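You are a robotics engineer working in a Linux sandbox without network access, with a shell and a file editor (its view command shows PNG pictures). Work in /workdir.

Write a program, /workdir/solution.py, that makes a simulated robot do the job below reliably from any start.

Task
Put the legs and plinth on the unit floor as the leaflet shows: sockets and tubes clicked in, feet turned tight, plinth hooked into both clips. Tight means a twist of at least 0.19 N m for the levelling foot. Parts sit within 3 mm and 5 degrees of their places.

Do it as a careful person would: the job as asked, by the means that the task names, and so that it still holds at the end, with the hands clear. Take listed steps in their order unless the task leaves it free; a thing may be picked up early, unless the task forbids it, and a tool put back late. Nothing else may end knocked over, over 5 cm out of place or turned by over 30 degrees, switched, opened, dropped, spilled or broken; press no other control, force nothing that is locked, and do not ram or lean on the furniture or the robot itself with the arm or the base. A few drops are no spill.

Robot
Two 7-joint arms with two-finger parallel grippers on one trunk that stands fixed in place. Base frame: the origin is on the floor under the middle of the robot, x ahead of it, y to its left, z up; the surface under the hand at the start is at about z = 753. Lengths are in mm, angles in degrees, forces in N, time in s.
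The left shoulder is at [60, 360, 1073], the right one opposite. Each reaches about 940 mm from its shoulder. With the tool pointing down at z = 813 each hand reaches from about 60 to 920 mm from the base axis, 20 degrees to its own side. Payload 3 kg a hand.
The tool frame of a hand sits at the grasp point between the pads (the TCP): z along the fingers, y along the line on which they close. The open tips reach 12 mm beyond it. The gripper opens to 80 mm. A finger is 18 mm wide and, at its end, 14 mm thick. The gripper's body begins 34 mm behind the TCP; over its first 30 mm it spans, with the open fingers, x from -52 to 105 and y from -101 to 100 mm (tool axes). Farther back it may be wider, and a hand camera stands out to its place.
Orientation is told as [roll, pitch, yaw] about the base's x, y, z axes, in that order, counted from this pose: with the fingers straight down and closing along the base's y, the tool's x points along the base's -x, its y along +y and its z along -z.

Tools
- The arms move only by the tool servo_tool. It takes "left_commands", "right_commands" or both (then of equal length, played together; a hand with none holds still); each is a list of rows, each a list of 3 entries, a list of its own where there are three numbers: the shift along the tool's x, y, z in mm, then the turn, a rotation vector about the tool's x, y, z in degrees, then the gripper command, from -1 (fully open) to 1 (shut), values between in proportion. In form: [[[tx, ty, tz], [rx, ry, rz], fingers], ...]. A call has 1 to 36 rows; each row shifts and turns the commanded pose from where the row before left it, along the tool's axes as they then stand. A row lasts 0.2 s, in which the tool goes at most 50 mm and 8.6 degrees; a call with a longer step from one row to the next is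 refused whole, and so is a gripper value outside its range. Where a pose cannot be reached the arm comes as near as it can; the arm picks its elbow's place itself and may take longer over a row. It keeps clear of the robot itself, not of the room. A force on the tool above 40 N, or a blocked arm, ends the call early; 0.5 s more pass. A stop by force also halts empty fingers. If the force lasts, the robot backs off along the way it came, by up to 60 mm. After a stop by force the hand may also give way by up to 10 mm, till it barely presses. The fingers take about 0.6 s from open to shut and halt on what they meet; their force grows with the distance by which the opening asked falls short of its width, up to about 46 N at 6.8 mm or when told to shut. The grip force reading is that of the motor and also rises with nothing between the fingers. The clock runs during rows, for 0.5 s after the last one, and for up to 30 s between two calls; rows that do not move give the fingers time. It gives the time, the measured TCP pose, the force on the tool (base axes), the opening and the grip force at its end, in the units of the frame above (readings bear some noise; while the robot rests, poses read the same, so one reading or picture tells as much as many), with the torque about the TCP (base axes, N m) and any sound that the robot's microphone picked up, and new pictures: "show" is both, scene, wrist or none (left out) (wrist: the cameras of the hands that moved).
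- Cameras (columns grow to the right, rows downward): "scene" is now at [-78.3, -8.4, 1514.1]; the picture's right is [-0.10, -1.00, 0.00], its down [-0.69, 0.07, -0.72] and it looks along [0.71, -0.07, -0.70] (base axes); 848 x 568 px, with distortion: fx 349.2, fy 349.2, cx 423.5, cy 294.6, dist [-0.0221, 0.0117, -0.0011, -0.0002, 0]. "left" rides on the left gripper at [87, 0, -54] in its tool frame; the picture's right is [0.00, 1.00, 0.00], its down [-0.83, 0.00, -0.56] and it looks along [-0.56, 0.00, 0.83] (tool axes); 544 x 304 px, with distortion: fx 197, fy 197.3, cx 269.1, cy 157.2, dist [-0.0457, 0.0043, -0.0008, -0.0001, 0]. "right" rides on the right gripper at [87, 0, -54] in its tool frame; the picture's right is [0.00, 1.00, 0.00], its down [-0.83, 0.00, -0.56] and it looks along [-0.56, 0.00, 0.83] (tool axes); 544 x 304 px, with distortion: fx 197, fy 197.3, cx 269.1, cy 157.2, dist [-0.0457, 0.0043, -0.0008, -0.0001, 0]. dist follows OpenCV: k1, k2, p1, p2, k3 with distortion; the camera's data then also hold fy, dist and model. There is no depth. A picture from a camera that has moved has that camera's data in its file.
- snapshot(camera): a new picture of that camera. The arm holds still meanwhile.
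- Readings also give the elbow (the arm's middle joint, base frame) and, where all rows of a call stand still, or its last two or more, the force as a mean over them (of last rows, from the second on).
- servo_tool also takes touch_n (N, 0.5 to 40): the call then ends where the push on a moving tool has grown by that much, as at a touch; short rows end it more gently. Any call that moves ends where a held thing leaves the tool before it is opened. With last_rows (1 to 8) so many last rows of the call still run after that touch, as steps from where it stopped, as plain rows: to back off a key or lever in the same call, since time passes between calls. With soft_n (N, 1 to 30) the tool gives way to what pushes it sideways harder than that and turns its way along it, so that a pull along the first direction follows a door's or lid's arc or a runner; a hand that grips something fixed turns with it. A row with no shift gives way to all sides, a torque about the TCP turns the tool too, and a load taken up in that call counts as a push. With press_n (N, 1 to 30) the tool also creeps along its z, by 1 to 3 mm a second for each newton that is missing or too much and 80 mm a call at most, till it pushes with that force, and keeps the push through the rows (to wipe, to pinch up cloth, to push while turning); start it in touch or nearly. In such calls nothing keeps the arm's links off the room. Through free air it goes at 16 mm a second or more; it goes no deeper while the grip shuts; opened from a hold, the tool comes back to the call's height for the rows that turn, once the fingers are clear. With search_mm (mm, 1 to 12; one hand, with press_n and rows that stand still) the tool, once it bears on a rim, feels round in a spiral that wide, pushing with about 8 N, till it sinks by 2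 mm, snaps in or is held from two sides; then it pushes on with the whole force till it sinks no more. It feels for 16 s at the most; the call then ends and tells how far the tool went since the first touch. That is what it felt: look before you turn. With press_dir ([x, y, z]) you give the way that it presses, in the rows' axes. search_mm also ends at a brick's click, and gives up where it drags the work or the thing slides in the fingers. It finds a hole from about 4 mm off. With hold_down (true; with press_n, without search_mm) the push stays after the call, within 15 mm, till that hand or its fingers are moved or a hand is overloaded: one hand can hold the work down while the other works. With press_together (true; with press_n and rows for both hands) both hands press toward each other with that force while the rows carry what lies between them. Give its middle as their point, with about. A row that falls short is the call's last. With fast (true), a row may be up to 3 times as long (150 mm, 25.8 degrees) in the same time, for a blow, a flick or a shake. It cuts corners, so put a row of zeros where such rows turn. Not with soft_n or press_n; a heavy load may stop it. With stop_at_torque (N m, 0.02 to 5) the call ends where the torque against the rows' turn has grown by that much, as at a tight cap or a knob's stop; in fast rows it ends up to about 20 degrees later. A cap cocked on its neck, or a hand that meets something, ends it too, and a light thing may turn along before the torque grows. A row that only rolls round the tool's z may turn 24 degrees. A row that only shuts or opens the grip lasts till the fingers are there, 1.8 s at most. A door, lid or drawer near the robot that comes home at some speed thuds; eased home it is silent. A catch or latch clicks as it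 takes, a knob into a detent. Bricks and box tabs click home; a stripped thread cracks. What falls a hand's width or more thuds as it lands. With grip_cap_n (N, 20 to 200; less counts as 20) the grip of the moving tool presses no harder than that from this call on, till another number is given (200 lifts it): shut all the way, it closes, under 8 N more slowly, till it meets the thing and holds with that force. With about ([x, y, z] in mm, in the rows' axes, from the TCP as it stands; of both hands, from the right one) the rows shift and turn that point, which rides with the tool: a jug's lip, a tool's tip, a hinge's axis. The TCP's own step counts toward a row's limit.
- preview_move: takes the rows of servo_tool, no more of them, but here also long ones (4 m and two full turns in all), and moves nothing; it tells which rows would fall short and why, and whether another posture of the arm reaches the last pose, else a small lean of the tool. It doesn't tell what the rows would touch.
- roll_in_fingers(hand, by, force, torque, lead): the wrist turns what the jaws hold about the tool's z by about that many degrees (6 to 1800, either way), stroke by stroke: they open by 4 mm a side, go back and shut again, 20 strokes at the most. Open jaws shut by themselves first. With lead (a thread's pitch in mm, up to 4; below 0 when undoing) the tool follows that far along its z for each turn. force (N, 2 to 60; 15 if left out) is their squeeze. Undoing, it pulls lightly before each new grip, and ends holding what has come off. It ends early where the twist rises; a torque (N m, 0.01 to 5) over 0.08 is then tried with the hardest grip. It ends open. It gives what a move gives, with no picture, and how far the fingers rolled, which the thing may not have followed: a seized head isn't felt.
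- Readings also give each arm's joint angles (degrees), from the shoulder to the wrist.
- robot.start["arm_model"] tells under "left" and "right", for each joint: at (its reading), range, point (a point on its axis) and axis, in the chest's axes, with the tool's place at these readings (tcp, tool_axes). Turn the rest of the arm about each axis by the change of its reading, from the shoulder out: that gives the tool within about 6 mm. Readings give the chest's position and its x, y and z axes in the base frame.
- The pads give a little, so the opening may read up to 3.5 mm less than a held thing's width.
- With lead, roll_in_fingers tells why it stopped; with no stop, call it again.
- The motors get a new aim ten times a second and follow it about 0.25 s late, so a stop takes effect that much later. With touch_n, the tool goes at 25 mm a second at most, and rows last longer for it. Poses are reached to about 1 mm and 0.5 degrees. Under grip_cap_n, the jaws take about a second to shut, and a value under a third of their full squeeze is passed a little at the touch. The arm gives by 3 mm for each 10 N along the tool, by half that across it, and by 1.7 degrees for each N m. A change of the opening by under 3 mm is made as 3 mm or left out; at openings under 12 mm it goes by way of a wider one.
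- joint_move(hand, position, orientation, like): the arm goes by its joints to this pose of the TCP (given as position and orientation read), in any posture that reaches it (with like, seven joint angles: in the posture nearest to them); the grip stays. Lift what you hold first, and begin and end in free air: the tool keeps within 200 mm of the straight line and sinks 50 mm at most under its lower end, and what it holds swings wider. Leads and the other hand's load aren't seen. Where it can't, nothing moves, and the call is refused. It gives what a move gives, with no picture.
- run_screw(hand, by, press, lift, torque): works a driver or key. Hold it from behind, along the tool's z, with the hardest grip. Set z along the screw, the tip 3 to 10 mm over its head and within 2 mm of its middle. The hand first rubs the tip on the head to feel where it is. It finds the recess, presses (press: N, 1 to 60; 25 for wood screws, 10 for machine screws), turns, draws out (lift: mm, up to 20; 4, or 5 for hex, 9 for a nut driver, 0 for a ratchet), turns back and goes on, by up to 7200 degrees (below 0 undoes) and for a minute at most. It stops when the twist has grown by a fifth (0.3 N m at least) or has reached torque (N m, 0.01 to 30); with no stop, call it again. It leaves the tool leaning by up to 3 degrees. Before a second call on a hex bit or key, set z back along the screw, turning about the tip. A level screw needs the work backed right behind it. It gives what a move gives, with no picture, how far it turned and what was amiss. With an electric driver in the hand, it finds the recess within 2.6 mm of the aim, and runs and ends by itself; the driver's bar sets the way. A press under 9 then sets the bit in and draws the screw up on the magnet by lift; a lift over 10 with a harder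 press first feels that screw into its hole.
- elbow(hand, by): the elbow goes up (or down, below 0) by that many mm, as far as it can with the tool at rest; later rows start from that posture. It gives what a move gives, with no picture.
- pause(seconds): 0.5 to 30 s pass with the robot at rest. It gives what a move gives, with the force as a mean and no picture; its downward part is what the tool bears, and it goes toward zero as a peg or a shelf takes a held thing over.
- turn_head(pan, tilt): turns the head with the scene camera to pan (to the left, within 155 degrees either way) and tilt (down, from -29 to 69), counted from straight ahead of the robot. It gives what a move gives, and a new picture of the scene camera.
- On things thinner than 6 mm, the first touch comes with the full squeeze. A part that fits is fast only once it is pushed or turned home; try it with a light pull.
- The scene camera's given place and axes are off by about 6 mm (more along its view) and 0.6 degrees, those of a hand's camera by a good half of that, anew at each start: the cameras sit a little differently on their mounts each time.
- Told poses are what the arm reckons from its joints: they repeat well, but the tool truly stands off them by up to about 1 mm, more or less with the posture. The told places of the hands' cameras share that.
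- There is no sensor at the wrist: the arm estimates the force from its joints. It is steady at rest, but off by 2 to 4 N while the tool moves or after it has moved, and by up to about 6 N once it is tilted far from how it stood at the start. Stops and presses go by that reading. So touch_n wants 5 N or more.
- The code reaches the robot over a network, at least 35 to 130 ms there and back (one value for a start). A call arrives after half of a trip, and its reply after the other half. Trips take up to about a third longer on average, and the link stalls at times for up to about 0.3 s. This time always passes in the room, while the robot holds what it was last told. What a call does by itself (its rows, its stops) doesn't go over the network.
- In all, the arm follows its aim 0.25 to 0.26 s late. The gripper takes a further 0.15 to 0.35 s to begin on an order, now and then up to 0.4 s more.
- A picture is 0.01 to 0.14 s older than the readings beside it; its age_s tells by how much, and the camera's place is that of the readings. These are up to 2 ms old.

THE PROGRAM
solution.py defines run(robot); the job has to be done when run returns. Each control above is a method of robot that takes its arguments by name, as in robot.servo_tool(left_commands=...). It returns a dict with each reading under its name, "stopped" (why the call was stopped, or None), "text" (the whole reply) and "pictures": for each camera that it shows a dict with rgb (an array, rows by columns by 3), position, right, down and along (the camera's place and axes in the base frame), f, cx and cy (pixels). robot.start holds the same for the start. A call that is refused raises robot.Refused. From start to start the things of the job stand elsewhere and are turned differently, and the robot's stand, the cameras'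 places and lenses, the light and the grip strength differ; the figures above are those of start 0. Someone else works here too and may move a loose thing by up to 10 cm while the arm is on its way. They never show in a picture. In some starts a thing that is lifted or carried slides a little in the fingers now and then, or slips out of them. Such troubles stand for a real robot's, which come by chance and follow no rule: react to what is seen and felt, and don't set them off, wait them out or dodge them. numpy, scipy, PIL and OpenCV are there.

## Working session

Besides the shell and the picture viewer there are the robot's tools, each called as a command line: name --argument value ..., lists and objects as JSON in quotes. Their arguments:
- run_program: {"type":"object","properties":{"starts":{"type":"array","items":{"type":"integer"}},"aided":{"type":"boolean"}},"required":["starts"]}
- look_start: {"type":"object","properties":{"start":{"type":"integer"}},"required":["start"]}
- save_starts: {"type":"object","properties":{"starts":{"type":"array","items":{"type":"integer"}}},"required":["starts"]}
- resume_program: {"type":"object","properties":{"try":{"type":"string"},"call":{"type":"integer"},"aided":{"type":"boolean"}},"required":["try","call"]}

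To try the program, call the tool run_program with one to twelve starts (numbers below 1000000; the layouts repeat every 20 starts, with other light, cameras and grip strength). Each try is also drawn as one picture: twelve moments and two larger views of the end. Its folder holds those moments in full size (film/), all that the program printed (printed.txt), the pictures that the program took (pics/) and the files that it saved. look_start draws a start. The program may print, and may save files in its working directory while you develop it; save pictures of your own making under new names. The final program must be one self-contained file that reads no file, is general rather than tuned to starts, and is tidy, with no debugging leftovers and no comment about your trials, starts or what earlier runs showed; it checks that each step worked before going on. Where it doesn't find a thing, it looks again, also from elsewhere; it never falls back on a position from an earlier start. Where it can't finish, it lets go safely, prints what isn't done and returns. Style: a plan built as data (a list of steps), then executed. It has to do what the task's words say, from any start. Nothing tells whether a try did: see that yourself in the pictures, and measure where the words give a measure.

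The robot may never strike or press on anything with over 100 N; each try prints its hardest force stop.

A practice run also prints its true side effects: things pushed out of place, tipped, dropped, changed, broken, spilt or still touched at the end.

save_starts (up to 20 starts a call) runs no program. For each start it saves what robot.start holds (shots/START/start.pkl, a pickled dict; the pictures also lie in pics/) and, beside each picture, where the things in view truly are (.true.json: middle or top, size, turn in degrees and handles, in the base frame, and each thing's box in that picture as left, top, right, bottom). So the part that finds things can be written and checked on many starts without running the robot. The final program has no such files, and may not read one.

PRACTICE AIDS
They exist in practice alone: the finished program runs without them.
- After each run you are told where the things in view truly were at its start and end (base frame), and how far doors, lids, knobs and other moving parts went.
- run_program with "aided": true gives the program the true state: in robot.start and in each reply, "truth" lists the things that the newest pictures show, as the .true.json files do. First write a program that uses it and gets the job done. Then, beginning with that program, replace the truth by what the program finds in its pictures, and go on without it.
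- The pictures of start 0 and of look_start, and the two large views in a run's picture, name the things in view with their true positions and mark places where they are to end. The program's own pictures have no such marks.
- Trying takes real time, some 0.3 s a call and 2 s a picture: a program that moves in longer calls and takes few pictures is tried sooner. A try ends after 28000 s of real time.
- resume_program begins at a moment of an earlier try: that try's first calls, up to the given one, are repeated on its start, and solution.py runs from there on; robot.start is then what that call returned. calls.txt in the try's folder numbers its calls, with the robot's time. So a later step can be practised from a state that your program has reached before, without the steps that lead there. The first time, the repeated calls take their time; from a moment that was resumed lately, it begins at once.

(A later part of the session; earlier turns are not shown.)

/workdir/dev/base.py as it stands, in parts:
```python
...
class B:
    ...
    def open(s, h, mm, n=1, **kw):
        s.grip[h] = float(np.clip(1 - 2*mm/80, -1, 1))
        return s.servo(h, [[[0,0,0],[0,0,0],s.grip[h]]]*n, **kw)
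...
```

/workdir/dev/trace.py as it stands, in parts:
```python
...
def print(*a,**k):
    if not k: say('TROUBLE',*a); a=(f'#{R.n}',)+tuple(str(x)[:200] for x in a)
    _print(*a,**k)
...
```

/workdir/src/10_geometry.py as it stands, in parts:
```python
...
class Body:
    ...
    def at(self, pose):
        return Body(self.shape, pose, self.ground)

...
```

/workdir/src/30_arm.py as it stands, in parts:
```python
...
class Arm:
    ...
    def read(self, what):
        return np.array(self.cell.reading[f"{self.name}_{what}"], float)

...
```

run_program --starts '[0,1,2,3,4,5,6,7]' --aided true

```text
start 0: the program ran to its end; ended at 1101 s after 653 calls; force stops 0; side effects: none; picture: runs/017_start0/film.png
truly, at the start (base frame, mm): plinth clip middle [699.0, -390.0, 766.0], turned -103.0 degrees; plinth clip middle [797.0, -378.0, 766.0], turned -102.0 degrees; plinth board middle [725.0, -451.0, 807.0], turned -180.0 degrees; leg socket middle [600.0, 202.0, 765.0], turned -90.0 degrees; leg tube middle [600.0, -300.0, 785.0], turned -90.0 degrees; levelling foot middle [600.0, 292.0, 769.0], turned -90.0 degrees; leg socket middle [685.0, 202.0, 765.0], turned -90.0 degrees; leg tube middle [685.0, -300.0, 785.0], turned -90.0 degrees; levelling foot middle [685.0, 292.0, 769.0], turned -90.0 degrees; leg socket middle [770.0, 202.0, 765.0], turned -90.0 degrees; leg tube middle [770.0, -300.0, 785.0], turned -90.0 degrees; levelling foot middle [770.0, 292.0, 769.0], turned -90.0 degrees; leg socket middle [855.0, 202.0, 765.0], turned -90.0 degrees; leg tube middle [855.0, -300.0, 785.0], turned -90.0 degrees; levelling foot middle [855.0, 292.0, 769.0], turned -90.0 degrees
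truly, at the end (base frame, mm): plinth clip middle [805.0, -158.0, 809.0], turned -92.0 degrees; plinth clip middle [806.0, 37.0, 809.0], turned -91.0 degrees; plinth board middle [843.0, -61.0, 807.0], turned -90.0 degrees; leg socket middle [792.0, -158.0, 766.0], turned -134.0 degrees; leg tube middle [792.0, -158.0, 802.0], turned -88.0 degrees; levelling foot middle [793.0, -157.0, 836.0], turned -134.0 degrees; leg socket middle [620.0, -158.0, 765.0], turned -95.0 degrees; leg tube middle [620.0, -158.0, 801.0], turned -88.0 degrees; levelling foot middle [620.0, -158.0, 835.0], turned -131.0 degrees; leg socket middle [620.0, 38.0, 766.0], turned -127.0 degrees; leg tube middle [621.0, 37.0, 802.0], turned -70.0 degrees; levelling foot middle [622.0, 36.0, 836.0], turned -149.0 degrees; leg socket middle [792.0, 38.0, 766.0], turned -133.0 degrees; leg tube middle [793.0, 38.0, 802.0], turned -99.0 degrees; levelling foot middle [794.0, 37.0, 836.0], turned -164.0 degrees
#88 Trying to click in the back right socket: the socket slipped out of the left hand.
#121 Trying to click in the back right socket: the socket did not click in.
#130 Trying to click in the back right socket: the socket does not find its way in.
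#653 Done: sockets and tubes clicked in, feet tight, plinth hooked into both clips.

start 1: the program ran to its end; ended at 1137 s after 673 calls; force stops 0; side effects: none; picture: runs/017_start1/film.png
truly, at the start (base frame, mm): plinth clip middle [629.0, -373.0, 766.0], turned -119.0 degrees; plinth clip middle [736.0, -373.0, 766.0], turned -84.0 degrees; plinth board middle [725.0, -451.0, 807.0], turned -180.0 degrees; leg socket middle [600.0, 202.0, 765.0], turned -90.0 degrees; leg tube middle [600.0, -300.0, 785.0], turned -90.0 degrees; levelling foot middle [600.0, 292.0, 769.0], turned -90.0 degrees; leg socket middle [685.0, 202.0, 765.0], turned -90.0 degrees; leg tube middle [685.0, -300.0, 785.0], turned -90.0 degrees; levelling foot middle [685.0, 292.0, 769.0], turned -90.0 degrees; leg socket middle [770.0, 202.0, 765.0], turned -90.0 degrees; leg tube middle [770.0, -300.0, 785.0], turned -90.0 degrees; levelling foot middle [770.0, 292.0, 769.0], turned -90.0 degrees; leg socket middle [855.0, 202.0, 765.0], turned -90.0 degrees; leg tube middle [855.0, -300.0, 785.0], turned -90.0 degrees; levelling foot middle [855.0, 292.0, 769.0], turned -90.0 degrees
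truly, at the end (base frame, mm): plinth clip middle [806.0, 39.0, 809.0], turned -89.0 degrees; plinth clip middle [805.0, -157.0, 809.0], turned -88.0 degrees; plinth board middle [841.0, -58.0, 807.0], turned -90.0 degrees; leg socket middle [792.0, -158.0, 766.0], turned -131.0 degrees; leg tube middle [793.0, -158.0, 802.0], turned -91.0 degrees; levelling foot middle [794.0, -158.0, 836.0], turned -130.0 degrees; leg socket middle [620.0, -158.0, 765.0], turned -129.0 degrees; leg tube middle [620.0, -158.0, 801.0], turned -104.0 degrees; levelling foot middle [621.0, -158.0, 835.0], turned -134.0 degrees; leg socket middle [620.0, 38.0, 765.0], turned -163.0 degrees; leg tube middle [620.0, 38.0, 801.0], turned -76.0 degrees; levelling foot middle [620.0, 38.0, 835.0], turned -123.0 degrees; leg socket middle [792.0, 38.0, 766.0], turned -127.0 degrees; leg tube middle [793.0, 39.0, 802.0], turned -69.0 degrees; levelling foot middle [794.0, 39.0, 836.0], turned -131.0 degrees
#106 Trying to click in the back left socket: the socket slipped out of the left hand.
#133 Trying to click in the back left socket: cannot see how the socket lies in the hand.
#137 Trying to click in the back left socket: the socket slipped out of the left hand.
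#214 Trying to click in the back right tube: the tube slipped out of the right hand.
#673 Done: sockets and tubes clicked in, feet tight, plinth hooked into both clips.

start 2: the program ran to its end; ended at 474 s after 254 calls; force stops 1, the hardest at 40 N; side effects: none; picture: runs/017_start2/film.png
truly, at the start (base frame, mm): plinth clip middle [649.0, -372.0, 766.0], turned -87.0 degrees; plinth clip middle [784.0, -380.0, 766.0], turned -89.0 degrees; plinth board middle [725.0, -451.0, 807.0], turned -180.0 degrees; leg socket middle [600.0, 202.0, 765.0], turned -90.0 degrees; leg tube middle [600.0, -300.0, 785.0], turned -90.0 degrees; levelling foot middle [600.0, 292.0, 769.0], turned -90.0 degrees; leg socket middle [685.0, 202.0, 765.0], turned -90.0 degrees; leg tube middle [685.0, -300.0, 785.0], turned -90.0 degrees; levelling foot middle [685.0, 292.0, 769.0], turned -90.0 degrees; leg socket middle [770.0, 202.0, 765.0], turned -90.0 degrees; leg tube middle [770.0, -300.0, 785.0], turned -90.0 degrees; levelling foot middle [770.0, 292.0, 769.0], turned -90.0 degrees; leg socket middle [855.0, 202.0, 765.0], turned -90.0 degrees; leg tube middle [855.0, -300.0, 785.0], turned -90.0 degrees; levelling foot middle [855.0, 292.0, 769.0], turned -90.0 degrees
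truly, at the end (base frame, mm): plinth clip middle [649.0, -372.0, 766.0], turned -87.0 degrees; plinth clip middle [804.0, 43.0, 808.0], turned -70.0 degrees; plinth board middle [725.0, -451.0, 807.0], turned -180.0 degrees; leg socket middle [792.0, -158.0, 765.0], turned -120.0 degrees; leg tube middle [792.0, -158.0, 801.0], turned -81.0 degrees; levelling foot middle [600.0, 292.0, 769.0], turned -90.0 degrees; leg socket middle [620.0, -158.0, 765.0], turned -122.0 degrees; leg tube middle [620.0, -158.0, 801.0], turned -89.0 degrees; levelling foot middle [685.0, 292.0, 769.0], turned -90.0 degrees; leg socket middle [620.0, 38.0, 765.0], turned -106.0 degrees; leg tube middle [621.0, 38.0, 802.0], turned -53.0 degrees; levelling foot middle [770.0, 292.0, 769.0], turned -90.0 degrees; leg socket middle [792.0, 38.0, 765.0], turned -105.0 degrees; leg tube middle [792.0, 38.0, 801.0], turned -66.0 degrees; levelling foot middle [855.0, 292.0, 769.0], turned -90.0 degrees
#93 Trying to click in the back right socket: the socket does not find its way in.
#102 Trying to click in the back right socket: the socket does not find its way in.
#246 Trying to slip a clip onto the front right tube: there is no way to take a clip to its place.
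#249 Trying to slip a clip onto the front right tube: there is no way to take a clip to its place.
#251 Trying to slip a clip onto the front right tube: there is no way to take a clip to its place.
#252 Trying to slip a clip onto the front right tube: there is no way to take a clip to its place.
#252 Trying to slip a clip onto the front right tube: there is no way to take a clip to its place.
#254 Not done: slip a clip onto the front right tube; set the front right foot into its tube; turn the front right foot tight; set the back right foot into its tube; turn the back right foot tight; set the

start 3: the program ran to its end; ended at 1108 s after 664 calls; force stops 0; side effects: none; picture: runs/017_start3/film.png
truly, at the start (base frame, mm): plinth clip middle [618.0, -391.0, 766.0], turned -75.0 degrees; plinth clip middle [747.0, -364.0, 766.0], turned -78.0 degrees; plinth board middle [725.0, -451.0, 807.0], turned -180.0 degrees; leg socket middle [600.0, 202.0, 765.0], turned -90.0 degrees; leg tube middle [600.0, -300.0, 785.0], turned -90.0 degrees; levelling foot middle [600.0, 292.0, 769.0], turned -90.0 degrees; leg socket middle [685.0, 202.0, 765.0], turned -90.0 degrees; leg tube middle [685.0, -300.0, 785.0], turned -90.0 degrees; levelling foot middle [685.0, 292.0, 769.0], turned -90.0 degrees; leg socket middle [770.0, 202.0, 765.0], turned -90.0 degrees; leg tube middle [770.0, -300.0, 785.0], turned -90.0 degrees; levelling foot middle [770.0, 292.0, 769.0], turned -90.0 degrees; leg socket middle [855.0, 202.0, 765.0], turned -90.0 degrees; leg tube middle [855.0, -300.0, 785.0], turned -90.0 degrees; levelling foot middle [855.0, 292.0, 769.0], turned -90.0 degrees
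truly, at the end (base frame, mm): plinth clip middle [804.0, -158.0, 809.0], turned -90.0 degrees; plinth clip middle [805.0, 39.0, 808.0], turned -90.0 degrees; plinth board middle [841.0, -60.0, 807.0], turned -90.0 degrees; leg socket middle [792.0, -158.0, 766.0], turned 137.0 degrees; leg tube middle [792.0, -158.0, 802.0], turned -115.0 degrees; levelling foot middle [793.0, -157.0, 836.0], turned -138.0 degrees; leg socket middle [620.0, -158.0, 765.0], turned -150.0 degrees; leg tube middle [620.0, -158.0, 801.0], turned -95.0 degrees; levelling foot middle [620.0, -158.0, 835.0], turned -157.0 degrees; leg socket middle [620.0, 38.0, 765.0], turned -114.0 degrees; leg tube middle [620.0, 38.0, 801.0], turned -72.0 degrees; levelling foot middle [620.0, 38.0, 835.0], turned -127.0 degrees; leg socket middle [792.0, 38.0, 765.0], turned -126.0 degrees; leg tube middle [793.0, 38.0, 802.0], turned -105.0 degrees; levelling foot middle [793.0, 38.0, 835.0], turned -146.0 degrees
#68 Trying to click in the front right socket: the socket slipped out of the right hand.
#165 Trying to click in the front right tube: the tube slipped out of the right hand.
#265 Trying to slip a clip onto the front left tube: the clip is no longer where it was.
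#664 Done: sockets and tubes clicked in, feet tight, plinth hooked into both clips.

start 4: the program ran to its end; ended at 1090 s after 636 calls; force stops 0; side effects: none; picture: runs/017_start4/film.png
truly, at the start (base frame, mm): plinth clip middle [628.0, -374.0, 766.0], turned -121.0 degrees; plinth clip middle [813.0, -381.0, 766.0], turned -104.0 degrees; plinth board middle [725.0, -451.0, 807.0], turned -180.0 degrees; leg socket middle [600.0, 202.0, 765.0], turned -90.0 degrees; leg tube middle [600.0, -300.0, 785.0], turned -90.0 degrees; levelling foot middle [600.0, 292.0, 769.0], turned -90.0 degrees; leg socket middle [685.0, 202.0, 765.0], turned -90.0 degrees; leg tube middle [685.0, -300.0, 785.0], turned -90.0 degrees; levelling foot middle [685.0, 292.0, 769.0], turned -90.0 degrees; leg socket middle [770.0, 202.0, 765.0], turned -90.0 degrees; leg tube middle [770.0, -300.0, 785.0], turned -90.0 degrees; levelling foot middle [770.0, 292.0, 769.0], turned -90.0 degrees; leg socket middle [855.0, 202.0, 765.0], turned -90.0 degrees; leg tube middle [855.0, -300.0, 785.0], turned -90.0 degrees; levelling foot middle [855.0, 292.0, 769.0], turned -90.0 degrees
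truly, at the end (base frame, mm): plinth clip middle [806.0, 38.0, 809.0], turned -92.0 degrees; plinth clip middle [805.0, -158.0, 809.0], turned -91.0 degrees; plinth board middle [842.0, -60.0, 807.0], turned -90.0 degrees; leg socket middle [792.0, -158.0, 766.0], turned -133.0 degrees; leg tube middle [793.0, -158.0, 802.0], turned -89.0 degrees; levelling foot middle [794.0, -158.0, 836.0], turned -167.0 degrees; leg socket middle [620.0, -158.0, 766.0], turned -126.0 degrees; leg tube middle [621.0, -158.0, 802.0], turned -76.0 degrees; levelling foot middle [622.0, -158.0, 836.0], turned -144.0 degrees; leg socket middle [620.0, 38.0, 765.0], turned -109.0 degrees; leg tube middle [621.0, 38.0, 802.0], turned -76.0 degrees; levelling foot middle [621.0, 38.0, 835.0], turned -123.0 degrees; leg socket middle [792.0, 38.0, 766.0], turned -126.0 degrees; leg tube middle [793.0, 38.0, 802.0], turned -105.0 degrees; levelling foot middle [794.0, 39.0, 836.0], turned -147.0 degrees
#186 Trying to click in the front left tube: the tube is no longer where it was.
#611 Trying to hook the plinth into both clips: the plinth's pins did not go into the eyes.
#636 Done: sockets and tubes clicked in, feet tight, plinth hooked into both clips.

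start 5: the program ran to its end; ended at 384 s after 245 calls; force stops 0; side effects: none; picture: runs/017_start5/film.png
truly, at the start (base frame, mm): plinth clip middle [643.0, -395.0, 766.0], turned -90.0 degrees; plinth clip middle [765.0, -395.0, 766.0], turned -83.0 degrees; plinth board middle [725.0, -451.0, 807.0], turned -180.0 degrees; leg socket middle [600.0, 202.0, 765.0], turned -90.0 degrees; leg tube middle [600.0, -300.0, 785.0], turned -90.0 degrees; levelling foot middle [600.0, 292.0, 769.0], turned -90.0 degrees; leg socket middle [685.0, 202.0, 765.0], turned -90.0 degrees; leg tube middle [685.0, -300.0, 785.0], turned -90.0 degrees; levelling foot middle [685.0, 292.0, 769.0], turned -90.0 degrees; leg socket middle [770.0, 202.0, 765.0], turned -90.0 degrees; leg tube middle [770.0, -300.0, 785.0], turned -90.0 degrees; levelling foot middle [770.0, 292.0, 769.0], turned -90.0 degrees; leg socket middle [855.0, 202.0, 765.0], turned -90.0 degrees; leg tube middle [855.0, -300.0, 785.0], turned -90.0 degrees; levelling foot middle [855.0, 292.0, 769.0], turned -90.0 degrees
truly, at the end (base frame, mm): plinth clip middle [643.0, -395.0, 766.0], turned -90.0 degrees; plinth clip middle [765.0, -395.0, 766.0], turned -83.0 degrees; plinth board middle [725.0, -451.0, 807.0], turned -180.0 degrees; leg socket middle [792.0, -158.0, 765.0], turned -120.0 degrees; leg tube middle [600.0, -300.0, 785.0], turned -90.0 degrees; levelling foot middle [600.0, 292.0, 769.0], turned -90.0 degrees; leg socket middle [620.0, -158.0, 765.0], turned -118.0 degrees; leg tube middle [685.0, -300.0, 785.0], turned -90.0 degrees; levelling foot middle [685.0, 292.0, 769.0], turned -90.0 degrees; leg socket middle [770.0, 202.0, 765.0],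 turned -90.0 degrees; leg tube middle [770.0, -300.0, 785.0], turned -90.0 degrees; levelling foot middle [770.0, 292.0, 769.0], turned -90.0 degrees; leg socket middle [620.0, 38.0, 766.0], turned -107.0 degrees; leg tube middle [855.0, -300.0, 785.0], turned -90.0 degrees; levelling foot middle [855.0, 292.0, 769.0], turned -90.0 degrees
#151 Trying to click in the front left socket: the fingers did not get hold of the socket.
#173 Trying to click in the front left socket: the socket is no longer where it was.
#198 Trying to click in the front left socket: the fingers did not get hold of the socket.
#220 Trying to click in the front left socket: the socket is no longer where it was.
#244 Trying to click in the front left socket: the fingers did not get hold of the socket.
#245 Not done: click in the front left socket; click in the front right tube; click in the back right tube; click in the back left tube; click in the front left tube; slip a clip onto the front left tube;

start 6: the program ran to its end; ended at 479 s after 274 calls; force stops 0; side effects: none; picture: runs/017_start6/film.png
truly, at the start (base frame, mm): plinth clip middle [691.0, -381.0, 766.0], turned -87.0 degrees; plinth clip middle [781.0, -381.0, 766.0], turned -90.0 degrees; plinth board middle [725.0, -451.0, 807.0], turned -180.0 degrees; leg socket middle [600.0, 202.0, 765.0], turned -90.0 degrees; leg tube middle [600.0, -300.0, 785.0], turned -90.0 degrees; levelling foot middle [600.0, 292.0, 769.0], turned -90.0 degrees; leg socket middle [685.0, 202.0, 765.0], turned -90.0 degrees; leg tube middle [685.0, -300.0, 785.0], turned -90.0 degrees; levelling foot middle [685.0, 292.0, 769.0], turned -90.0 degrees; leg socket middle [770.0, 202.0, 765.0], turned -90.0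 degrees; leg tube middle [770.0, -300.0, 785.0], turned -90.0 degrees; levelling foot middle [770.0, 292.0, 769.0], turned -90.0 degrees; leg socket middle [855.0, 202.0, 765.0], turned -90.0 degrees; leg tube middle [855.0, -300.0, 785.0], turned -90.0 degrees; levelling foot middle [855.0, 292.0, 769.0], turned -90.0 degrees
truly, at the end (base frame, mm): plinth clip middle [691.0, -381.0, 766.0], turned -87.0 degrees; plinth clip middle [803.0, 42.0, 808.0], turned -71.0 degrees; plinth board middle [725.0, -451.0, 807.0], turned -180.0 degrees; leg socket middle [792.0, -158.0, 765.0], turned -111.0 degrees; leg tube middle [792.0, -158.0, 801.0], turned -66.0 degrees; levelling foot middle [600.0, 292.0, 769.0], turned -90.0 degrees; leg socket middle [620.0, -158.0, 765.0], turned -121.0 degrees; leg tube middle [620.0, -158.0, 801.0], turned -70.0 degrees; levelling foot middle [685.0, 292.0, 769.0], turned -90.0 degrees; leg socket middle [620.0, 38.0, 765.0], turned -107.0 degrees; leg tube middle [620.0, 38.0, 801.0], turned -64.0 degrees; levelling foot middle [770.0, 292.0, 769.0], turned -90.0 degrees; leg socket middle [792.0, 38.0, 765.0], turned -103.0 degrees; leg tube middle [792.0, 38.0, 801.0], turned -81.0 degrees; levelling foot middle [855.0, 292.0, 769.0], turned -90.0 degrees
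#67 Trying to click in the front right socket: the socket slipped out of the right hand.
#101 Trying to click in the front right socket: the socket did not click in.
#266 Trying to slip a clip onto the front right tube: there is no way to take a clip to its place.
#269 Trying to slip a clip onto the front right tube: there is no way to take a clip to its place.
#271 Trying to slip a clip onto the front right tube: there is no way to take a clip to its place.
#272 Trying to slip a clip onto the front right tube: there is no way to take a clip to its place.
#272 Trying to slip a clip onto the front right tube: there is no way to take a clip to its place.
#274 Not done: slip a clip onto the front right tube; set the front right foot into its tube; turn the front right foot tight; set the back right foot into its tube; turn the back right foot tight; set the

start 7: the program ran to its end; ended at 1106 s after 682 calls; force stops 1, the hardest at 44 N; side effects: none; picture: runs/017_start7/film.png
truly, at the start (base frame, mm): plinth clip middle [682.0, -389.0, 766.0], turned -98.0 degrees; plinth clip middle [804.0, -376.0, 766.0], turned -87.0 degrees; plinth board middle [725.0, -451.0, 807.0], turned -180.0 degrees; leg socket middle [600.0, 202.0, 765.0], turned -90.0 degrees; leg tube middle [600.0, -300.0, 785.0], turned -90.0 degrees; levelling foot middle [600.0, 292.0, 769.0], turned -90.0 degrees; leg socket middle [685.0, 202.0, 765.0], turned -90.0 degrees; leg tube middle [685.0, -300.0, 785.0], turned -90.0 degrees; levelling foot middle [685.0, 292.0, 769.0], turned -90.0 degrees; leg socket middle [770.0, 202.0, 765.0], turned -90.0 degrees; leg tube middle [770.0, -300.0, 785.0], turned -90.0 degrees; levelling foot middle [770.0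, 292.0, 769.0], turned -90.0 degrees; leg socket middle [855.0, 202.0, 765.0], turned -90.0 degrees; leg tube middle [855.0, -300.0, 785.0], turned -90.0 degrees; levelling foot middle [855.0, 292.0, 769.0], turned -90.0 degrees
truly, at the end (base frame, mm): plinth clip middle [806.0, 39.0, 808.0], turned -90.0 degrees; plinth clip middle [807.0, -157.0, 809.0], turned -89.0 degrees; plinth board middle [738.0, -58.0, 808.0], turned -90.0 degrees; leg socket middle [792.0, -158.0, 766.0], turned -140.0 degrees; leg tube middle [793.0, -157.0, 802.0], turned -107.0 degrees; levelling foot middle [794.0, -157.0, 836.0], turned -125.0 degrees; leg socket middle [620.0, -158.0, 765.0], turned -131.0 degrees; leg tube middle [620.0, -158.0, 801.0], turned -89.0 degrees; levelling foot middle [620.0, -159.0, 835.0], turned -139.0 degrees; leg socket middle [620.0, 38.0, 765.0], turned -122.0 degrees; leg tube middle [620.0, 38.0, 801.0], turned -81.0 degrees; levelling foot middle [620.0, 38.0, 835.0], turned -129.0 degrees; leg socket middle [792.0, 38.0, 766.0], turned -135.0 degrees; leg tube middle [793.0, 38.0, 802.0], turned -88.0 degrees; levelling foot middle [794.0, 38.0, 836.0], turned -149.0 degrees
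#114 Trying to click in the back left socket: the socket did not click in.
#249 Trying to slip a clip onto the front right tube: the clip is no longer where it was.
#275 Trying to slip a clip onto the front right tube: the clip slipped out of the right hand.
#305 Trying to slip a clip onto the front right tube: the clip did not slide down to the collar.
#657 Trying to hook the plinth into both clips: the plinth is no longer where it was.
#675 Trying to hook the plinth into both clips: there is no way to take a plinth to its place.
#678 Trying to hook the plinth into both clips: there is no way to take a plinth to its place.
#679 Trying to hook the plinth into both clips: there is no way to take a plinth to its place.
#680 Trying to hook the plinth into both clips: there is no way to take a plinth to its place.
#682 Not done: hook the plinth into both clips.
```

```bash
cd /workdir && cat > dev/at.sh <<'E'
#!/bin/sh
# at.sh RUN FROM TO [width]: log between call numbers, short call lines
awk -v a=$2 -v b=$3 '/^  #[0-9]/{n=substr($1,2)+0} n>=a&&n<=b' /workdir/runs/$1/log.txt | grep -v "picture" | sed 's/MATCH //; s/measure_grip/grip/; s/ ttilt/ tt/; s/^ *//; s/ Mz=[^ ]*//; s/ q467=[^ ]*//; s/^\(#[0-9]*\) [0-9.]* /\1 /; s/stopped in row \([0-9]*\) ([a-z ]*): /ST /; s/the force on the tool changed.*/touch/; s/the [a-z]* tool went since the first touch/went/; s/press_n/P/; s/search_mm/S/; s/, /,/g' | tr -d "'" | cut -c1-${4:-175}
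E
chmod +x dev/at.sh; dev/at.sh 017_start0 84 88 | grep -v "^#8[45] "; dev/at.sh 017_start0 99 140 | grep -v "^#.* [lr][0-9]*  p"
```

```text
PRIOR take socket [685.6,203.1,763.0] tilt 0 yaw 0.3 ERR [0.6,1.1,-2.0] tt 0
measure socket [685.6,203.1,763.0] tilt 0 yaw 0.2 ERR [0.6,1.1,-2.0] tt 0 q 0.87
#86 l1  p=[685.3,203.2,781.4] o=[0.0,-0.1,-14.6] F=[-1.8,-1.1,-2.0] op=40.0 
#87 l3  p=[685.7,203.4,817.2] o=[-0.1,-0.1,-14.5] F=[-1.7,-0.3,-2.0] op=40.0 
#88 l16  p=[674.4,136.4,838.2] o=[0.0,0.0,-20.9] F=[-1.5,-1.3,-1.1] op=0.0 [ST the held thing left the tool; the commanded pose is now the measured one]
TROUBLE Trying to click in the back right socket: the socket slipped out of the left hand.
FIND [socket] 1 0.9s
socket [682.0,177.6,776.2] tilt 29 yaw -64.0 ERR [-0.0,-0.4,-1.8] tt 29 q 0.85 g 756
FIND [socket] 1 0.1s
socket [682.6,178.5,776.2] tilt 29 yaw -64.1 ERR [0.6,0.5,-1.8] tt 29 q 0.85 g 756
MOVE fit 0.0s (left,socket [682.6,178.5,776.2] tilt 29 yaw -64.1 ERR [0.6,0.5,-1.8] tt 29,[0.0,0.0,25.0],pitch,20,twists,[29,3],spare,[137,96])
PRIOR take socket [682.6,178.5,776.2] tilt 29 yaw -64.1 ERR [0.6,0.5,-1.8] tt 29
measure socket [682.2,178.6,776.2] tilt 29 yaw -64.4 ERR [0.2,0.6,-1.8] tt 29 q 0.76
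PRIOR grip socket [619.9,-158.7,818.2] tilt 0 yaw -59.9 ERR [0.9,-0.7,-1.8] tt 2
grip socket [621.3,-159.7,818.3] tilt 1 yaw -61.9 ERR [2.3,-1.7,-1.7] tt 2 q 0.81
grip socket [620.0,-158.8,818.7] tilt 0 yaw -58.1 ERR [1.0,-0.8,-1.3] tt 2 q 0.81
PRIOR offer hole [620.6,-159.2,755.9] tilt 0 yaw 0.1
measure hole [620.9,-158.5,755.9] tilt 0 yaw 0.1 q 0.67
#117 l8 {P: 8} p=[620.5,-157.7,786.9] o=[0.0,-20.1,-46.8] F=[-1.5,0.3,7.8] op=40.3 
#118 l3 {P: 8,S: 7} p=[619.9,-157.0,786.1] o=[0.2,-20.9,-46.8] F=[-2.0,0.8,0.6] op=40.0 [went: [-1.0,0.7,-0.8],ST it sank and bears again,or is held from two sides; the comman
#119 l6 {P: 30} p=[619.7,-157.2,782.2] o=[0.3,-21.0,-46.8] F=[-8.4,8.2,28.1] op=40.0 
#120 l3 {P: 30,S: 3} p=[619.8,-157.2,782.1] o=[0.3,-21.7,-46.9] F=[-1.2,0.5,0.8] op=40.0 [went: [0.1,0.0,-0.1],ST it sank and bears again,or is held from two sides; the comman
#121 l5 {touch_n: 40} p=[619.8,-157.2,782.0] o=[0.4,-21.7,-47.0] F=[-8.5,8.6,25.9] op=40.0 
TROUBLE Trying to click in the back right socket: the socket did not click in.
#122 l5 {P: 1} p=[619.8,-157.2,782.0] o=[0.4,-21.7,-47.0] F=[-1.0,0.2,0.2] op=40.0 
MOVE fit 0.0s (left,socket [621.1,-157.8,810.5] tilt 2 yaw -60.0 ERR [2.1,0.2,-9.5] tt 2,[-0.0,-0.0,24.0],pitch,20,twists,[5,5],spare,[109,96])
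PRIOR grip socket [620.9,-158.9,819.2] tilt 0 yaw -60.0 ERR [-0.1,0.1,1.2] tt 5
grip socket [623.0,-160.7,816.6] tilt 4 yaw -60.5 ERR [2.0,-1.7,-1.4] tt 5 q 0.82
grip socket [619.4,-157.2,818.2] tilt 0 yaw -66.0 ERR [-1.6,1.8,0.2] tt 5 q 0.67
PRIOR offer hole [620.6,-159.2,755.9] tilt 0 yaw 0.1
measure hole [620.6,-158.7,755.9] tilt 0 yaw 0.1 q 0.76
#129 l8 {P: 8} p=[623.2,-160.7,794.4] o=[-0.4,-20.1,-40.7] F=[-4.0,-1.1,8.3] op=40.0 
#130 l3 {P: 8,S: 7} p=[619.4,-157.9,788.2] o=[0.5,-19.6,-40.8] F=[-1.6,-1.9,-0.3] op=40.0 [went: [-3.6,3.0,-6.2],ST it sank and bears again,or is held from two sides; the comm
TROUBLE Trying to click in the back right socket: the socket does not find its way in.
MOVE fit 0.0s (left,socket [617.9,-156.4,815.4] tilt 1 yaw -59.7 ERR [-3.1,2.6,-2.6] tt 5,[2.0,1.0,25.0],pitch,20,twists,[-3,-3],spare,[105,94])
PRIOR grip socket [620.7,-159.2,818.3] tilt 0 yaw -59.8 ERR [-1.3,1.8,-0.7] tt 2
grip socket [624.2,-161.6,817.1] tilt 1 yaw -60.4 ERR [2.2,-0.6,-1.9] tt 2 q 0.80
grip socket [623.2,-160.8,817.5] tilt 0 yaw -61.6 ERR [1.2,0.2,-1.5] tt 2 q 0.78
PRIOR offer hole [620.6,-159.2,755.9] tilt 0 yaw 0.1
measure hole [621.1,-158.3,755.9] tilt 0 yaw 0.1 q 0.76
#137 l8 {P: 8} p=[620.2,-157.7,790.2] o=[-0.1,-19.7,-38.9] F=[-3.8,3.2,7.2] op=40.0 
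#138 l3 {P: 8,S: 7} p=[619.0,-156.6,788.1] o=[-0.3,-21.9,-38.5] F=[1.5,-1.2,-1.8] op=40.0 [went: [-1.2,1.2,-2.0],ST it sank and bears again,or is held from two sides; the comm
#139 l6 {P: 30} p=[619.7,-157.4,783.0] o=[-0.2,-22.3,-38.5] F=[-4.0,5.5,26.3] op=40.0 [heard: snap]
#140 l5 {P: 1} p=[619.8,-157.4,782.9] o=[-0.3,-22.2,-38.5] F=[3.7,-3.2,-0.5] op=40.0 
```

```bash
cd /workdir && dev/at.sh 017_start2 86 112 | grep -v "^#.* [lr][0-9]*  p"; echo; dev/at.sh 017_start7 106 122 | grep -v "^#.* [lr][0-9]*  p"; echo; dev/at.sh 017_start6 92 108 | grep -v "^#.* [lr][0-9]*  p"
```

```text
PRIOR grip socket [618.6,-156.5,822.0] tilt 0 yaw -30.1 ERR [0.6,-0.5,1.0] tt 1
grip socket [616.7,-157.0,824.5] tilt 0 yaw -29.4 ERR [-1.3,-1.0,3.5] tt 1 q 0.83
grip socket [616.8,-157.1,824.3] tilt 0 yaw -29.7 ERR [-1.2,-1.1,3.3] tt 1 q 0.83
PRIOR offer hole [619.0,-156.5,760.1] tilt 0 yaw -0.2
measure hole [619.4,-159.2,760.1] tilt 0 yaw -0.2 q 0.68
#92 l8 {P: 8} p=[620.7,-159.0,792.9] o=[0.0,0.0,-45.5] F=[-1.4,1.8,7.8] op=40.0 
#93 l3 {P: 8,S: 7} p=[619.1,-157.8,790.1] o=[0.3,-1.0,-45.5] F=[-2.6,2.6,1.8] op=40.0 [went: [-1.4,1.0,-3.0],ST it sank and bears again,or is held from two sides; the commande
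TROUBLE Trying to click in the back right socket: the socket does not find its way in.
MOVE fit 0.0s (left,socket [619.1,-159.1,819.2] tilt 1 yaw -30.0 ERR [1.1,-3.1,-1.8] tt 1,[1.0,2.0,23.0],pitch,0,twists,[3,3],spare,[48,41])
PRIOR grip socket [620.2,-157.3,823.0] tilt 0 yaw -30.0 ERR [-0.8,-1.3,4.0] tt 2
grip socket [620.1,-157.5,823.3] tilt 0 yaw -30.5 ERR [-0.9,-1.5,4.3] tt 2 q 0.84
grip socket [620.1,-157.5,823.4] tilt 0 yaw -30.5 ERR [-0.9,-1.5,4.4] tt 2 q 0.84
PRIOR offer hole [619.0,-156.5,760.1] tilt 0 yaw -0.2
measure hole [619.8,-159.6,760.1] tilt 0 yaw -0.2 q 0.71
#101 l8 {P: 8} p=[620.4,-158.5,793.0] o=[-0.2,0.0,-44.9] F=[-3.0,2.6,7.7] op=40.0 
#102 l3 {P: 8,S: 7} p=[619.4,-158.7,790.1] o=[1.1,-1.1,-45.2] F=[-0.8,1.4,0.7] op=40.0 [went: [-1.1,-0.1,-3.1],ST it sank and bears again,or is held from two sides; the comman
TROUBLE Trying to click in the back right socket: the socket does not find its way in.
MOVE fit 0.0s (left,socket [619.0,-160.2,819.1] tilt 2 yaw -30.2 ERR [-2.0,-4.2,0.1] tt 2,[1.0,2.0,22.0],pitch,0,twists,[2,2],spare,[47,41])
PRIOR grip socket [619.1,-156.6,822.9] tilt 0 yaw -30.2 ERR [-1.9,-1.6,3.9] tt 0
grip socket [619.6,-156.6,822.6] tilt 1 yaw -30.7 ERR [-1.4,-1.6,3.6] tt 0 q 0.81
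grip socket [619.8,-156.8,822.3] tilt 0 yaw -30.1 ERR [-1.2,-1.8,3.3] tt 0 q 0.81
PRIOR offer hole [619.0,-156.5,760.1] tilt 0 yaw -0.2
measure hole [619.7,-159.4,760.1] tilt 0 yaw -0.2 q 0.69
#109 l8 {P: 8} p=[620.7,-158.9,793.0] o=[0.0,-0.1,-45.1] F=[-0.9,3.0,7.2] op=40.0 
#110 l3 {P: 8,S: 7} p=[620.5,-157.8,788.4] o=[-0.9,-1.7,-46.1] F=[-0.7,2.0,7.8] op=40.0 [went: [-0.1,0.8,-4.5]]
#111 l6 {P: 30} p=[620.5,-158.2,784.3] o=[-0.6,-1.6,-46.1] F=[-10.5,9.5,30.2] op=40.0 [heard: snap]
#112 l5 {P: 1} p=[620.4,-158.1,784.3] o=[-0.7,-1.6,-46.5] F=[2.3,-2.7,0.3] op=40.0 

PRIOR grip socket [619.3,39.3,821.8] tilt 0 yaw -30.1 ERR [1.3,-0.7,1.8] tt 1
grip socket [618.9,38.5,822.7] tilt 2 yaw -30.2 ERR [0.9,-1.5,2.7] tt 1 q 0.85
grip socket [619.2,38.3,822.3] tilt 0 yaw -30.5 ERR [1.2,-1.7,2.3] tt 1 q 0.85
PRIOR offer hole [619.7,38.6,759.5] tilt 0 yaw -0.1
measure hole [620.6,36.7,759.5] tilt 0 yaw -0.1 q 0.71
#110 l8 {P: 8} p=[619.4,38.3,792.8] o=[0.3,0.0,-30.1] F=[-0.6,1.1,7.0] op=40.2 
#111 l3 {P: 8,S: 7} p=[622.9,36.7,789.5] o=[0.3,0.7,-30.4] F=[1.6,0.0,0.2] op=39.9 [went: [3.5,-1.2,-3.3],ST it sank and bears again,or is held from two sides; the commanded p
#112 l6 {P: 30} p=[623.7,36.0,788.7] o=[0.3,0.4,-30.5] F=[-7.0,4.5,28.2] op=39.9 
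#113 l3 {P: 30,S: 3} p=[622.1,36.8,787.2] o=[0.3,0.5,-28.9] F=[-5.7,10.9,8.4] op=39.9 [went: [-1.6,0.6,-1.6]]
#114 l4 {touch_n: 40} p=[622.8,35.9,786.2] o=[0.4,-0.2,-28.9] F=[-2.9,2.7,5.1] op=39.9 [ST the force on the tool passed its limit at 44 N (the readings are from after the ]
TROUBLE Trying to click in the back left socket: the socket did not click in.
MOVE fit 0.0s (left,socket [623.7,35.2,811.8] tilt 0 yaw -29.2 ERR [5.7,-4.8,-8.2] tt 1,[-1.0,1.0,26.0],pitch,0,twists,[-1,0],spare,[157,157])
PRIOR grip socket [620.4,38.7,822.2] tilt 0 yaw -29.7 ERR [2.4,-2.3,0.2] tt 5
grip socket [618.9,39.3,824.3] tilt 6 yaw -29.1 ERR [0.9,-1.7,2.3] tt 5 q 0.85
PRIOR offer hole [619.7,38.6,759.5] tilt 0 yaw -0.1
measure hole [620.5,37.1,759.5] tilt 0 yaw -0.1 q 0.75
#121 l8 {P: 8} p=[620.2,38.3,790.7] o=[-0.1,-5.4,-30.1] F=[0.2,-1.4,6.0] op=39.9 
#122 l3 {P: 8,S: 7} p=[618.8,38.5,789.3] o=[0.2,-6.3,-30.2] F=[-0.9,0.6,1.8] op=39.9 [went: [-1.3,0.5,-1.4],ST it sank and bears again,or is held from two sides; the commanded

PRIOR grip socket [792.1,-159.5,818.0] tilt 0 yaw -30.0 ERR [0.1,0.5,-4.0] tt 0
grip socket [792.1,-161.3,818.8] tilt 1 yaw -31.3 ERR [0.1,-1.3,-3.2] tt 0 q 0.84
grip socket [792.8,-161.0,818.4] tilt 0 yaw -30.0 ERR [0.8,-1.0,-3.6] tt 0 q 0.83
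PRIOR offer hole [791.6,-159.1,754.2] tilt 0 yaw -0.1
measure hole [792.4,-159.5,754.2] tilt 0 yaw -0.1 q 0.71
#98 r8 {P: 8} p=[792.3,-157.9,786.4] o=[-0.1,-10.2,15.0] F=[-3.2,-0.4,5.5] op=41.2 
#99 r6 {P: 30} p=[794.6,-157.3,781.6] o=[-0.1,-11.2,15.0] F=[-6.6,-1.5,26.0] op=41.2 
#100 r3 {P: 30,S: 3} p=[794.3,-157.7,781.3] o=[0.6,-11.1,14.6] F=[-0.4,0.1,1.5] op=41.2 [went: [-0.3,-0.4,-0.4],ST it sank and bears again,or is held from two sides; the comma
#101 r5 {touch_n: 40} p=[794.3,-157.6,781.2] o=[0.5,-11.2,14.7] F=[-17.5,-4.3,26.9] op=41.2 
TROUBLE Trying to click in the front right socket: the socket did not click in.
#102 r5 {P: 1} p=[794.3,-157.6,781.2] o=[0.5,-11.1,14.7] F=[-3.5,-0.3,0.0] op=41.2 
MOVE fit 0.0s (right,socket [796.3,-158.7,808.4] tilt 1 yaw -30.2 ERR [4.3,1.3,-13.6] tt 0,[-1.0,1.0,25.0],pitch,10,twists,[0,1],spare,[79,75])
PRIOR grip socket [791.5,-159.4,817.2] tilt 0 yaw -30.2 ERR [1.5,-1.4,-3.8] tt 1
grip socket [790.9,-159.4,818.0] tilt 2 yaw -31.2 ERR [0.9,-1.4,-3.0] tt 1 q 0.85
grip socket [791.8,-159.2,817.5] tilt 0 yaw -30.6 ERR [1.8,-1.2,-3.5] tt 1 q 0.85
PRIOR offer hole [791.6,-159.1,754.2] tilt 0 yaw -0.1
measure hole [792.5,-159.4,754.2] tilt 0 yaw -0.1 q 0.77
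```

```bash
cd /workdir && cp solution.py dev/sol_trace_017.py && cat > dev/tpress.py <<'E'
import re,glob,ast,numpy as np,collections
np.set_printoptions(precision=1,suppress=True,linewidth=170)
D=collections.defaultdict(list)
for f in glob.glob('/workdir/runs/017_*/log.txt'):
    prev=None; step=''
    for l in open(f):
        if l.startswith('STEP'): step=l.split('#')[0][5:]
        m=re.match(r"  #(\d+) \S+ ([lr])(\d+) (\{.*\})? p=(\S+) o=(\S+) F=(\S+) Mz",l)
        if not m: continue
        o=ast.literal_eval(m[4]) if m[4] else {}; p,ori,F=(np.array(ast.literal_eval(m[i])) for i in(5,6,7))
        if prev and o.get('press_n') in(12,30) and len(o)==1 and 'turn' in step and m[3]=='3' and not prev[3]:
            r=p[:2]-(60,360 if m[2]=='l' else -360); r/=np.linalg.norm(r); t=np.array([-r[1],r[0]])
            d=p-prev[0]; G=F-prev[2]
            D[step[9:20],m[2],o['press_n']].append([d[:2]@r,d[:2]@t,G[:2]@r,G[:2]@t,G[2]])
        prev=(p,ori,F,o)
for k in sorted(D): print(k,len(D[k]),'dr dt Fr Ft Fz',np.mean(D[k],0),np.std(D[k],0))
E
python3 dev/tpress.py
cat > solution.py <<'E'
import numpy as np
from scipy.spatial.transform import Rotation
def run(robot):
    h='right'
    def go(rows,**k):
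        l=robot.servo_tool(**{h+'_commands':rows},**k)
        print(len(rows),{a:b for a,b in k.items() if a!='press_dir'},l[h+'_position'],l[h+'_orientation'],l[h+'_contact_force'],l.get('heard',''),l['stopped'] and l['stopped'][:90]); return l
    S=lambda f,n=1:[[[0,0,0],[0,0,0],f]]*n
    R=Rotation.from_euler('xyz',robot.start[h+'_orientation'],degrees=True).as_matrix()@np.diag([-1,1,-1])
    d=(np.array([0,0,-1])@R).tolist()
    go(S(1,8),press_n=30,press_dir=d,soft_n=3)
    go(S(1,8),press_n=30,press_dir=d,soft_n=3)
    go(S(1,5),press_n=1,press_dir=d,soft_n=3)
    go(S(1,8),press_n=30,press_dir=d,soft_n=1)
    go(S(1,5),press_n=1,press_dir=d)
    go(S(1,8),press_n=30,press_dir=d)
    go(S(-0.4,1))
E
```

```text
('back left f', 'l', 12) 25 dr dt Fr Ft Fz [ 0.5 -0.1 -3.7 -0.1 12.7] [0.3 0.2 1.6 0.8 1.9]
('back left f', 'l', 30) 10 dr dt Fr Ft Fz [ 0.7 -0.3 -8.4  0.8 28.7] [0.3 0.2 1.9 1.2 1.7]
('back right ', 'r', 12) 25 dr dt Fr Ft Fz [ 0.6  0.  -2.7 -0.7 12.9] [0.2 0.1 1.2 0.7 1.4]
('back right ', 'r', 30) 10 dr dt Fr Ft Fz [ 0.6 -0.2 -9.7 -0.7 28.7] [0.3 0.4 1.3 0.9 1.3]
('front left ', 'l', 12) 25 dr dt Fr Ft Fz [ 0.2 -0.1 -2.8  0.2 11.8] [0.1 0.1 1.  0.3 1.8]
('front left ', 'l', 30) 14 dr dt Fr Ft Fz [ 0.6 -0.  -7.9 -0.5 24.3] [0.2 0.2 1.8 0.8 1.5]
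('front right', 'r', 12) 25 dr dt Fr Ft Fz [ 0.7 -0.  -3.6 -0.3 13.1] [0.3 0.3 1.3 0.5 1.4]
('front right', 'r', 30) 17 dr dt Fr Ft Fz [  0.7  -0.1 -10.7  -0.8  26.7] [0.3 0.3 1.6 0.9 1. ]
```

resume_program --try "017_start6" --call 98

```text
start 6: the program ran to its end; ended at 188 s after 7 calls; force stops 0; side effects: none; picture: runs/018_start6/film.png
truly, at the start (base frame, mm): plinth clip middle [691.0, -381.0, 766.0], turned -87.0 degrees; plinth clip middle [781.0, -381.0, 766.0], turned -90.0 degrees; plinth board middle [725.0, -451.0, 807.0], turned -180.0 degrees; leg socket middle [600.0, 202.0, 765.0], turned -90.0 degrees; leg tube middle [600.0, -300.0, 785.0], turned -90.0 degrees; levelling foot middle [600.0, 292.0, 769.0], turned -90.0 degrees; leg socket middle [685.0, 202.0, 765.0], turned -90.0 degrees; leg tube middle [685.0, -300.0, 785.0], turned -90.0 degrees; levelling foot middle [685.0, 292.0, 769.0], turned -90.0 degrees; leg socket middle [770.0, 202.0, 765.0], turned -90.0 degrees; leg tube middle [770.0, -300.0, 785.0], turned -90.0 degrees; levelling foot middle [770.0, 292.0, 769.0], turned -90.0 degrees; leg socket middle [855.0, 202.0, 765.0], turned -90.0 degrees; leg tube middle [855.0, -300.0, 785.0], turned -90.0 degrees; levelling foot middle [855.0, 292.0, 769.0], turned -90.0 degrees
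truly, at the end (base frame, mm): plinth clip middle [691.0, -381.0, 766.0], turned -87.0 degrees; plinth clip middle [781.0, -381.0, 766.0], turned -90.0 degrees; plinth board middle [725.0, -451.0, 807.0], turned -180.0 degrees; leg socket middle [792.0, -158.0, 765.0], turned -109.0 degrees; leg tube middle [600.0, -300.0, 785.0], turned -90.0 degrees; levelling foot middle [600.0, 292.0, 769.0], turned -90.0 degrees; leg socket middle [685.0, 202.0, 765.0], turned -90.0 degrees; leg tube middle [685.0, -300.0, 785.0], turned -90.0 degrees; levelling foot middle [685.0, 292.0, 769.0], turned -90.0 degrees; leg socket middle [770.0, 202.0, 765.0], turned -90.0 degrees; leg tube middle [770.0, -300.0, 785.0], turned -90.0 degrees; levelling foot middle [770.0, 292.0, 769.0], turned -90.0 degrees; leg socket middle [855.0, 202.0, 765.0], turned -90.0 degrees; leg tube middle [855.0, -300.0, 785.0], turned -90.0 degrees; levelling foot middle [855.0, 292.0, 769.0], turned -90.0 degrees; leaflet middle [1024.0, -60.0, 873.0], turned -86.0 degrees
8 {'press_n': 30, 'soft_n': 3} [793.1, -157.6, 780.0] [-0.1, -11.5, 15.0] [-5.9, -1.4, 28.6] snap None
8 {'press_n': 30, 'soft_n': 3} [792.9, -157.7, 779.7] [-0.2, -11.7, 15.0] [-3.3, -1.0, 29.4]  None
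5 {'press_n': 1, 'soft_n': 3} [792.7, -157.7, 779.6] [-0.2, -10.7, 15.0] [3.6, 0.7, 1.4]  None
8 {'press_n': 30, 'soft_n': 1} [792.4, -157.7, 779.5] [-0.2, -11.0, 15.3] [-0.9, 1.2, 28.6]  None
5 {'press_n': 1} [792.3, -157.8, 779.5] [-0.1, -10.3, 15.4] [16.6, 4.6, -0.4]  None
8 {'press_n': 30} [792.3, -157.8, 779.4] [-0.3, -10.6, 15.3] [0.8, 0.6, 29.2]  None
1 {} [792.4, -157.8, 779.4] [-0.3, -10.6, 15.3] [-0.8, 0.3, 0.2]  None
```

```bash
cd /workdir && python3 - <<'E'
s=open('solution.py').read()
i=s.index('    go(S(1,8),press_n=30,press_dir=d,soft_n=3)')
s=s[:i]+'''    go(S(1,8),press_n=30,press_dir=d,soft_n=2)
    l=robot.pause(seconds=1); print('pause',l[h+'_position'],l[h+'_contact_force'])
    go(S(1,2))
    go(S(1,2))
    go(S(1,8),press_n=30,press_dir=d,soft_n=2)
    go([[[0,0,0],[0,0,1],1]]+S(1,1))
    go(S(1,8),press_n=30,press_dir=d,soft_n=2)
    go(S(-0.4,1))
    go(S(-0.4,3))
    go([[(-10*np.array(d)).tolist(),[0,0,0],-0.4]]+S(-0.4,2))
    go([[(10*np.array(d)).tolist(),[0,0,0],-0.4]]+S(-0.4,2))
    go(S(1,1))
    go(S(1,4),press_n=30,press_dir=d,soft_n=2)
    go([[[0,0,0],[0,0,1],1]]*2+S(1,1),press_n=30,press_dir=d)
    go(S(-0.4,1))
'''
open('solution.py','w').write(s)
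E
```

```text
(no output)
```

resume_program --try "017_start6" --call 98

```text
start 6: the program ran to its end; ended at 196 s after 15 calls; force stops 0; side effects: lg socket0 is still touched; picture: runs/019_start6/film.png
truly, at the start (base frame, mm): plinth clip middle [691.0, -381.0, 766.0], turned -87.0 degrees; plinth clip middle [781.0, -381.0, 766.0], turned -90.0 degrees; plinth board middle [725.0, -451.0, 807.0], turned -180.0 degrees; leg socket middle [600.0, 202.0, 765.0], turned -90.0 degrees; leg tube middle [600.0, -300.0, 785.0], turned -90.0 degrees; levelling foot middle [600.0, 292.0, 769.0], turned -90.0 degrees; leg socket middle [685.0, 202.0, 765.0], turned -90.0 degrees; leg tube middle [685.0, -300.0, 785.0], turned -90.0 degrees; levelling foot middle [685.0, 292.0, 769.0], turned -90.0 degrees; leg socket middle [770.0, 202.0, 765.0], turned -90.0 degrees; leg tube middle [770.0, -300.0, 785.0], turned -90.0 degrees; levelling foot middle [770.0, 292.0, 769.0], turned -90.0 degrees; leg socket middle [855.0, 202.0, 765.0], turned -90.0 degrees; leg tube middle [855.0, -300.0, 785.0], turned -90.0 degrees; levelling foot middle [855.0, 292.0, 769.0], turned -90.0 degrees
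truly, at the end (base frame, mm): plinth board middle [725.0, -451.0, 807.0], turned -180.0 degrees; leg socket middle [792.0, -158.0, 765.0], turned -112.0 degrees; leg tube middle [600.0, -300.0, 785.0], turned -90.0 degrees; levelling foot middle [600.0, 292.0, 769.0], turned -90.0 degrees; leg socket middle [685.0, 202.0, 765.0], turned -90.0 degrees; leg tube middle [685.0, -300.0, 785.0], turned -90.0 degrees; levelling foot middle [685.0, 292.0, 769.0], turned -90.0 degrees; leg socket middle [770.0, 202.0, 765.0], turned -90.0 degrees; leg tube middle [770.0, -300.0, 785.0], turned -90.0 degrees; levelling foot middle [770.0, 292.0, 769.0], turned -90.0 degrees; leg socket middle [855.0, 202.0, 765.0], turned -90.0 degrees; leg tube middle [855.0, -300.0, 785.0], turned -90.0 degrees; levelling foot middle [855.0, 292.0, 769.0], turned -90.0 degrees; leaflet middle [1024.0, -60.0, 873.0], turned -86.0 degrees
8 {'press_n': 30, 'soft_n': 2} [792.6, -157.8, 779.4] [-0.2, -11.3, 15.0] [-1.8, -1.1, 28.3] snap None
pause [792.6, -157.8, 779.3] [-2.2, -1.0, 28.6]
2 {} [792.6, -157.8, 779.3] [-0.5, -11.2, 15.0] [-1.8, -1.0, 28.1]  None
2 {} [792.6, -157.8, 779.2] [-0.6, -11.2, 15.0] [-2.1, -1.2, 28.3]  None
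8 {'press_n': 30, 'soft_n': 2} [792.6, -157.8, 779.1] [-1.0, -11.4, 14.4] [0.5, 0.1, 27.5]  None
2 {} [792.7, -157.8, 779.1] [-0.9, -11.3, 13.7] [-3.0, 0.3, 31.1]  None
8 {'press_n': 30, 'soft_n': 2} [792.6, -157.8, 779.2] [-0.6, -11.1, 13.4] [-1.6, -0.3, 30.0]  None
1 {} [792.6, -157.8, 779.2] [-0.7, -11.0, 13.4] [-0.3, 0.2, 0.3]  None
3 {} [792.6, -157.9, 779.2] [-0.7, -11.0, 13.4] [-0.3, 0.2, 0.3]  None
3 {} [788.6, -159.0, 772.7] [0.8, -9.9, 13.2] [-1.4, 0.7, 6.4]  None
3 {} [788.6, -159.0, 772.7] [0.8, -10.0, 13.2] [-10.0, -0.2, 22.9]  None
1 {} [788.6, -159.0, 772.7] [0.8, -10.0, 13.2] [-9.9, -0.3, 22.8]  None
4 {'press_n': 30, 'soft_n': 2} [788.6, -159.0, 772.6] [0.7, -10.5, 13.2] [-1.9, 0.5, 29.8]  None
3 {'press_n': 30} [788.6, -158.9, 772.5] [0.6, -10.6, 12.2] [-2.0, 0.8, 29.8]  None
1 {} [788.4, -158.9, 772.6] [0.5, -10.4, 12.1] [0.1, 1.3, 0.5]  None
```

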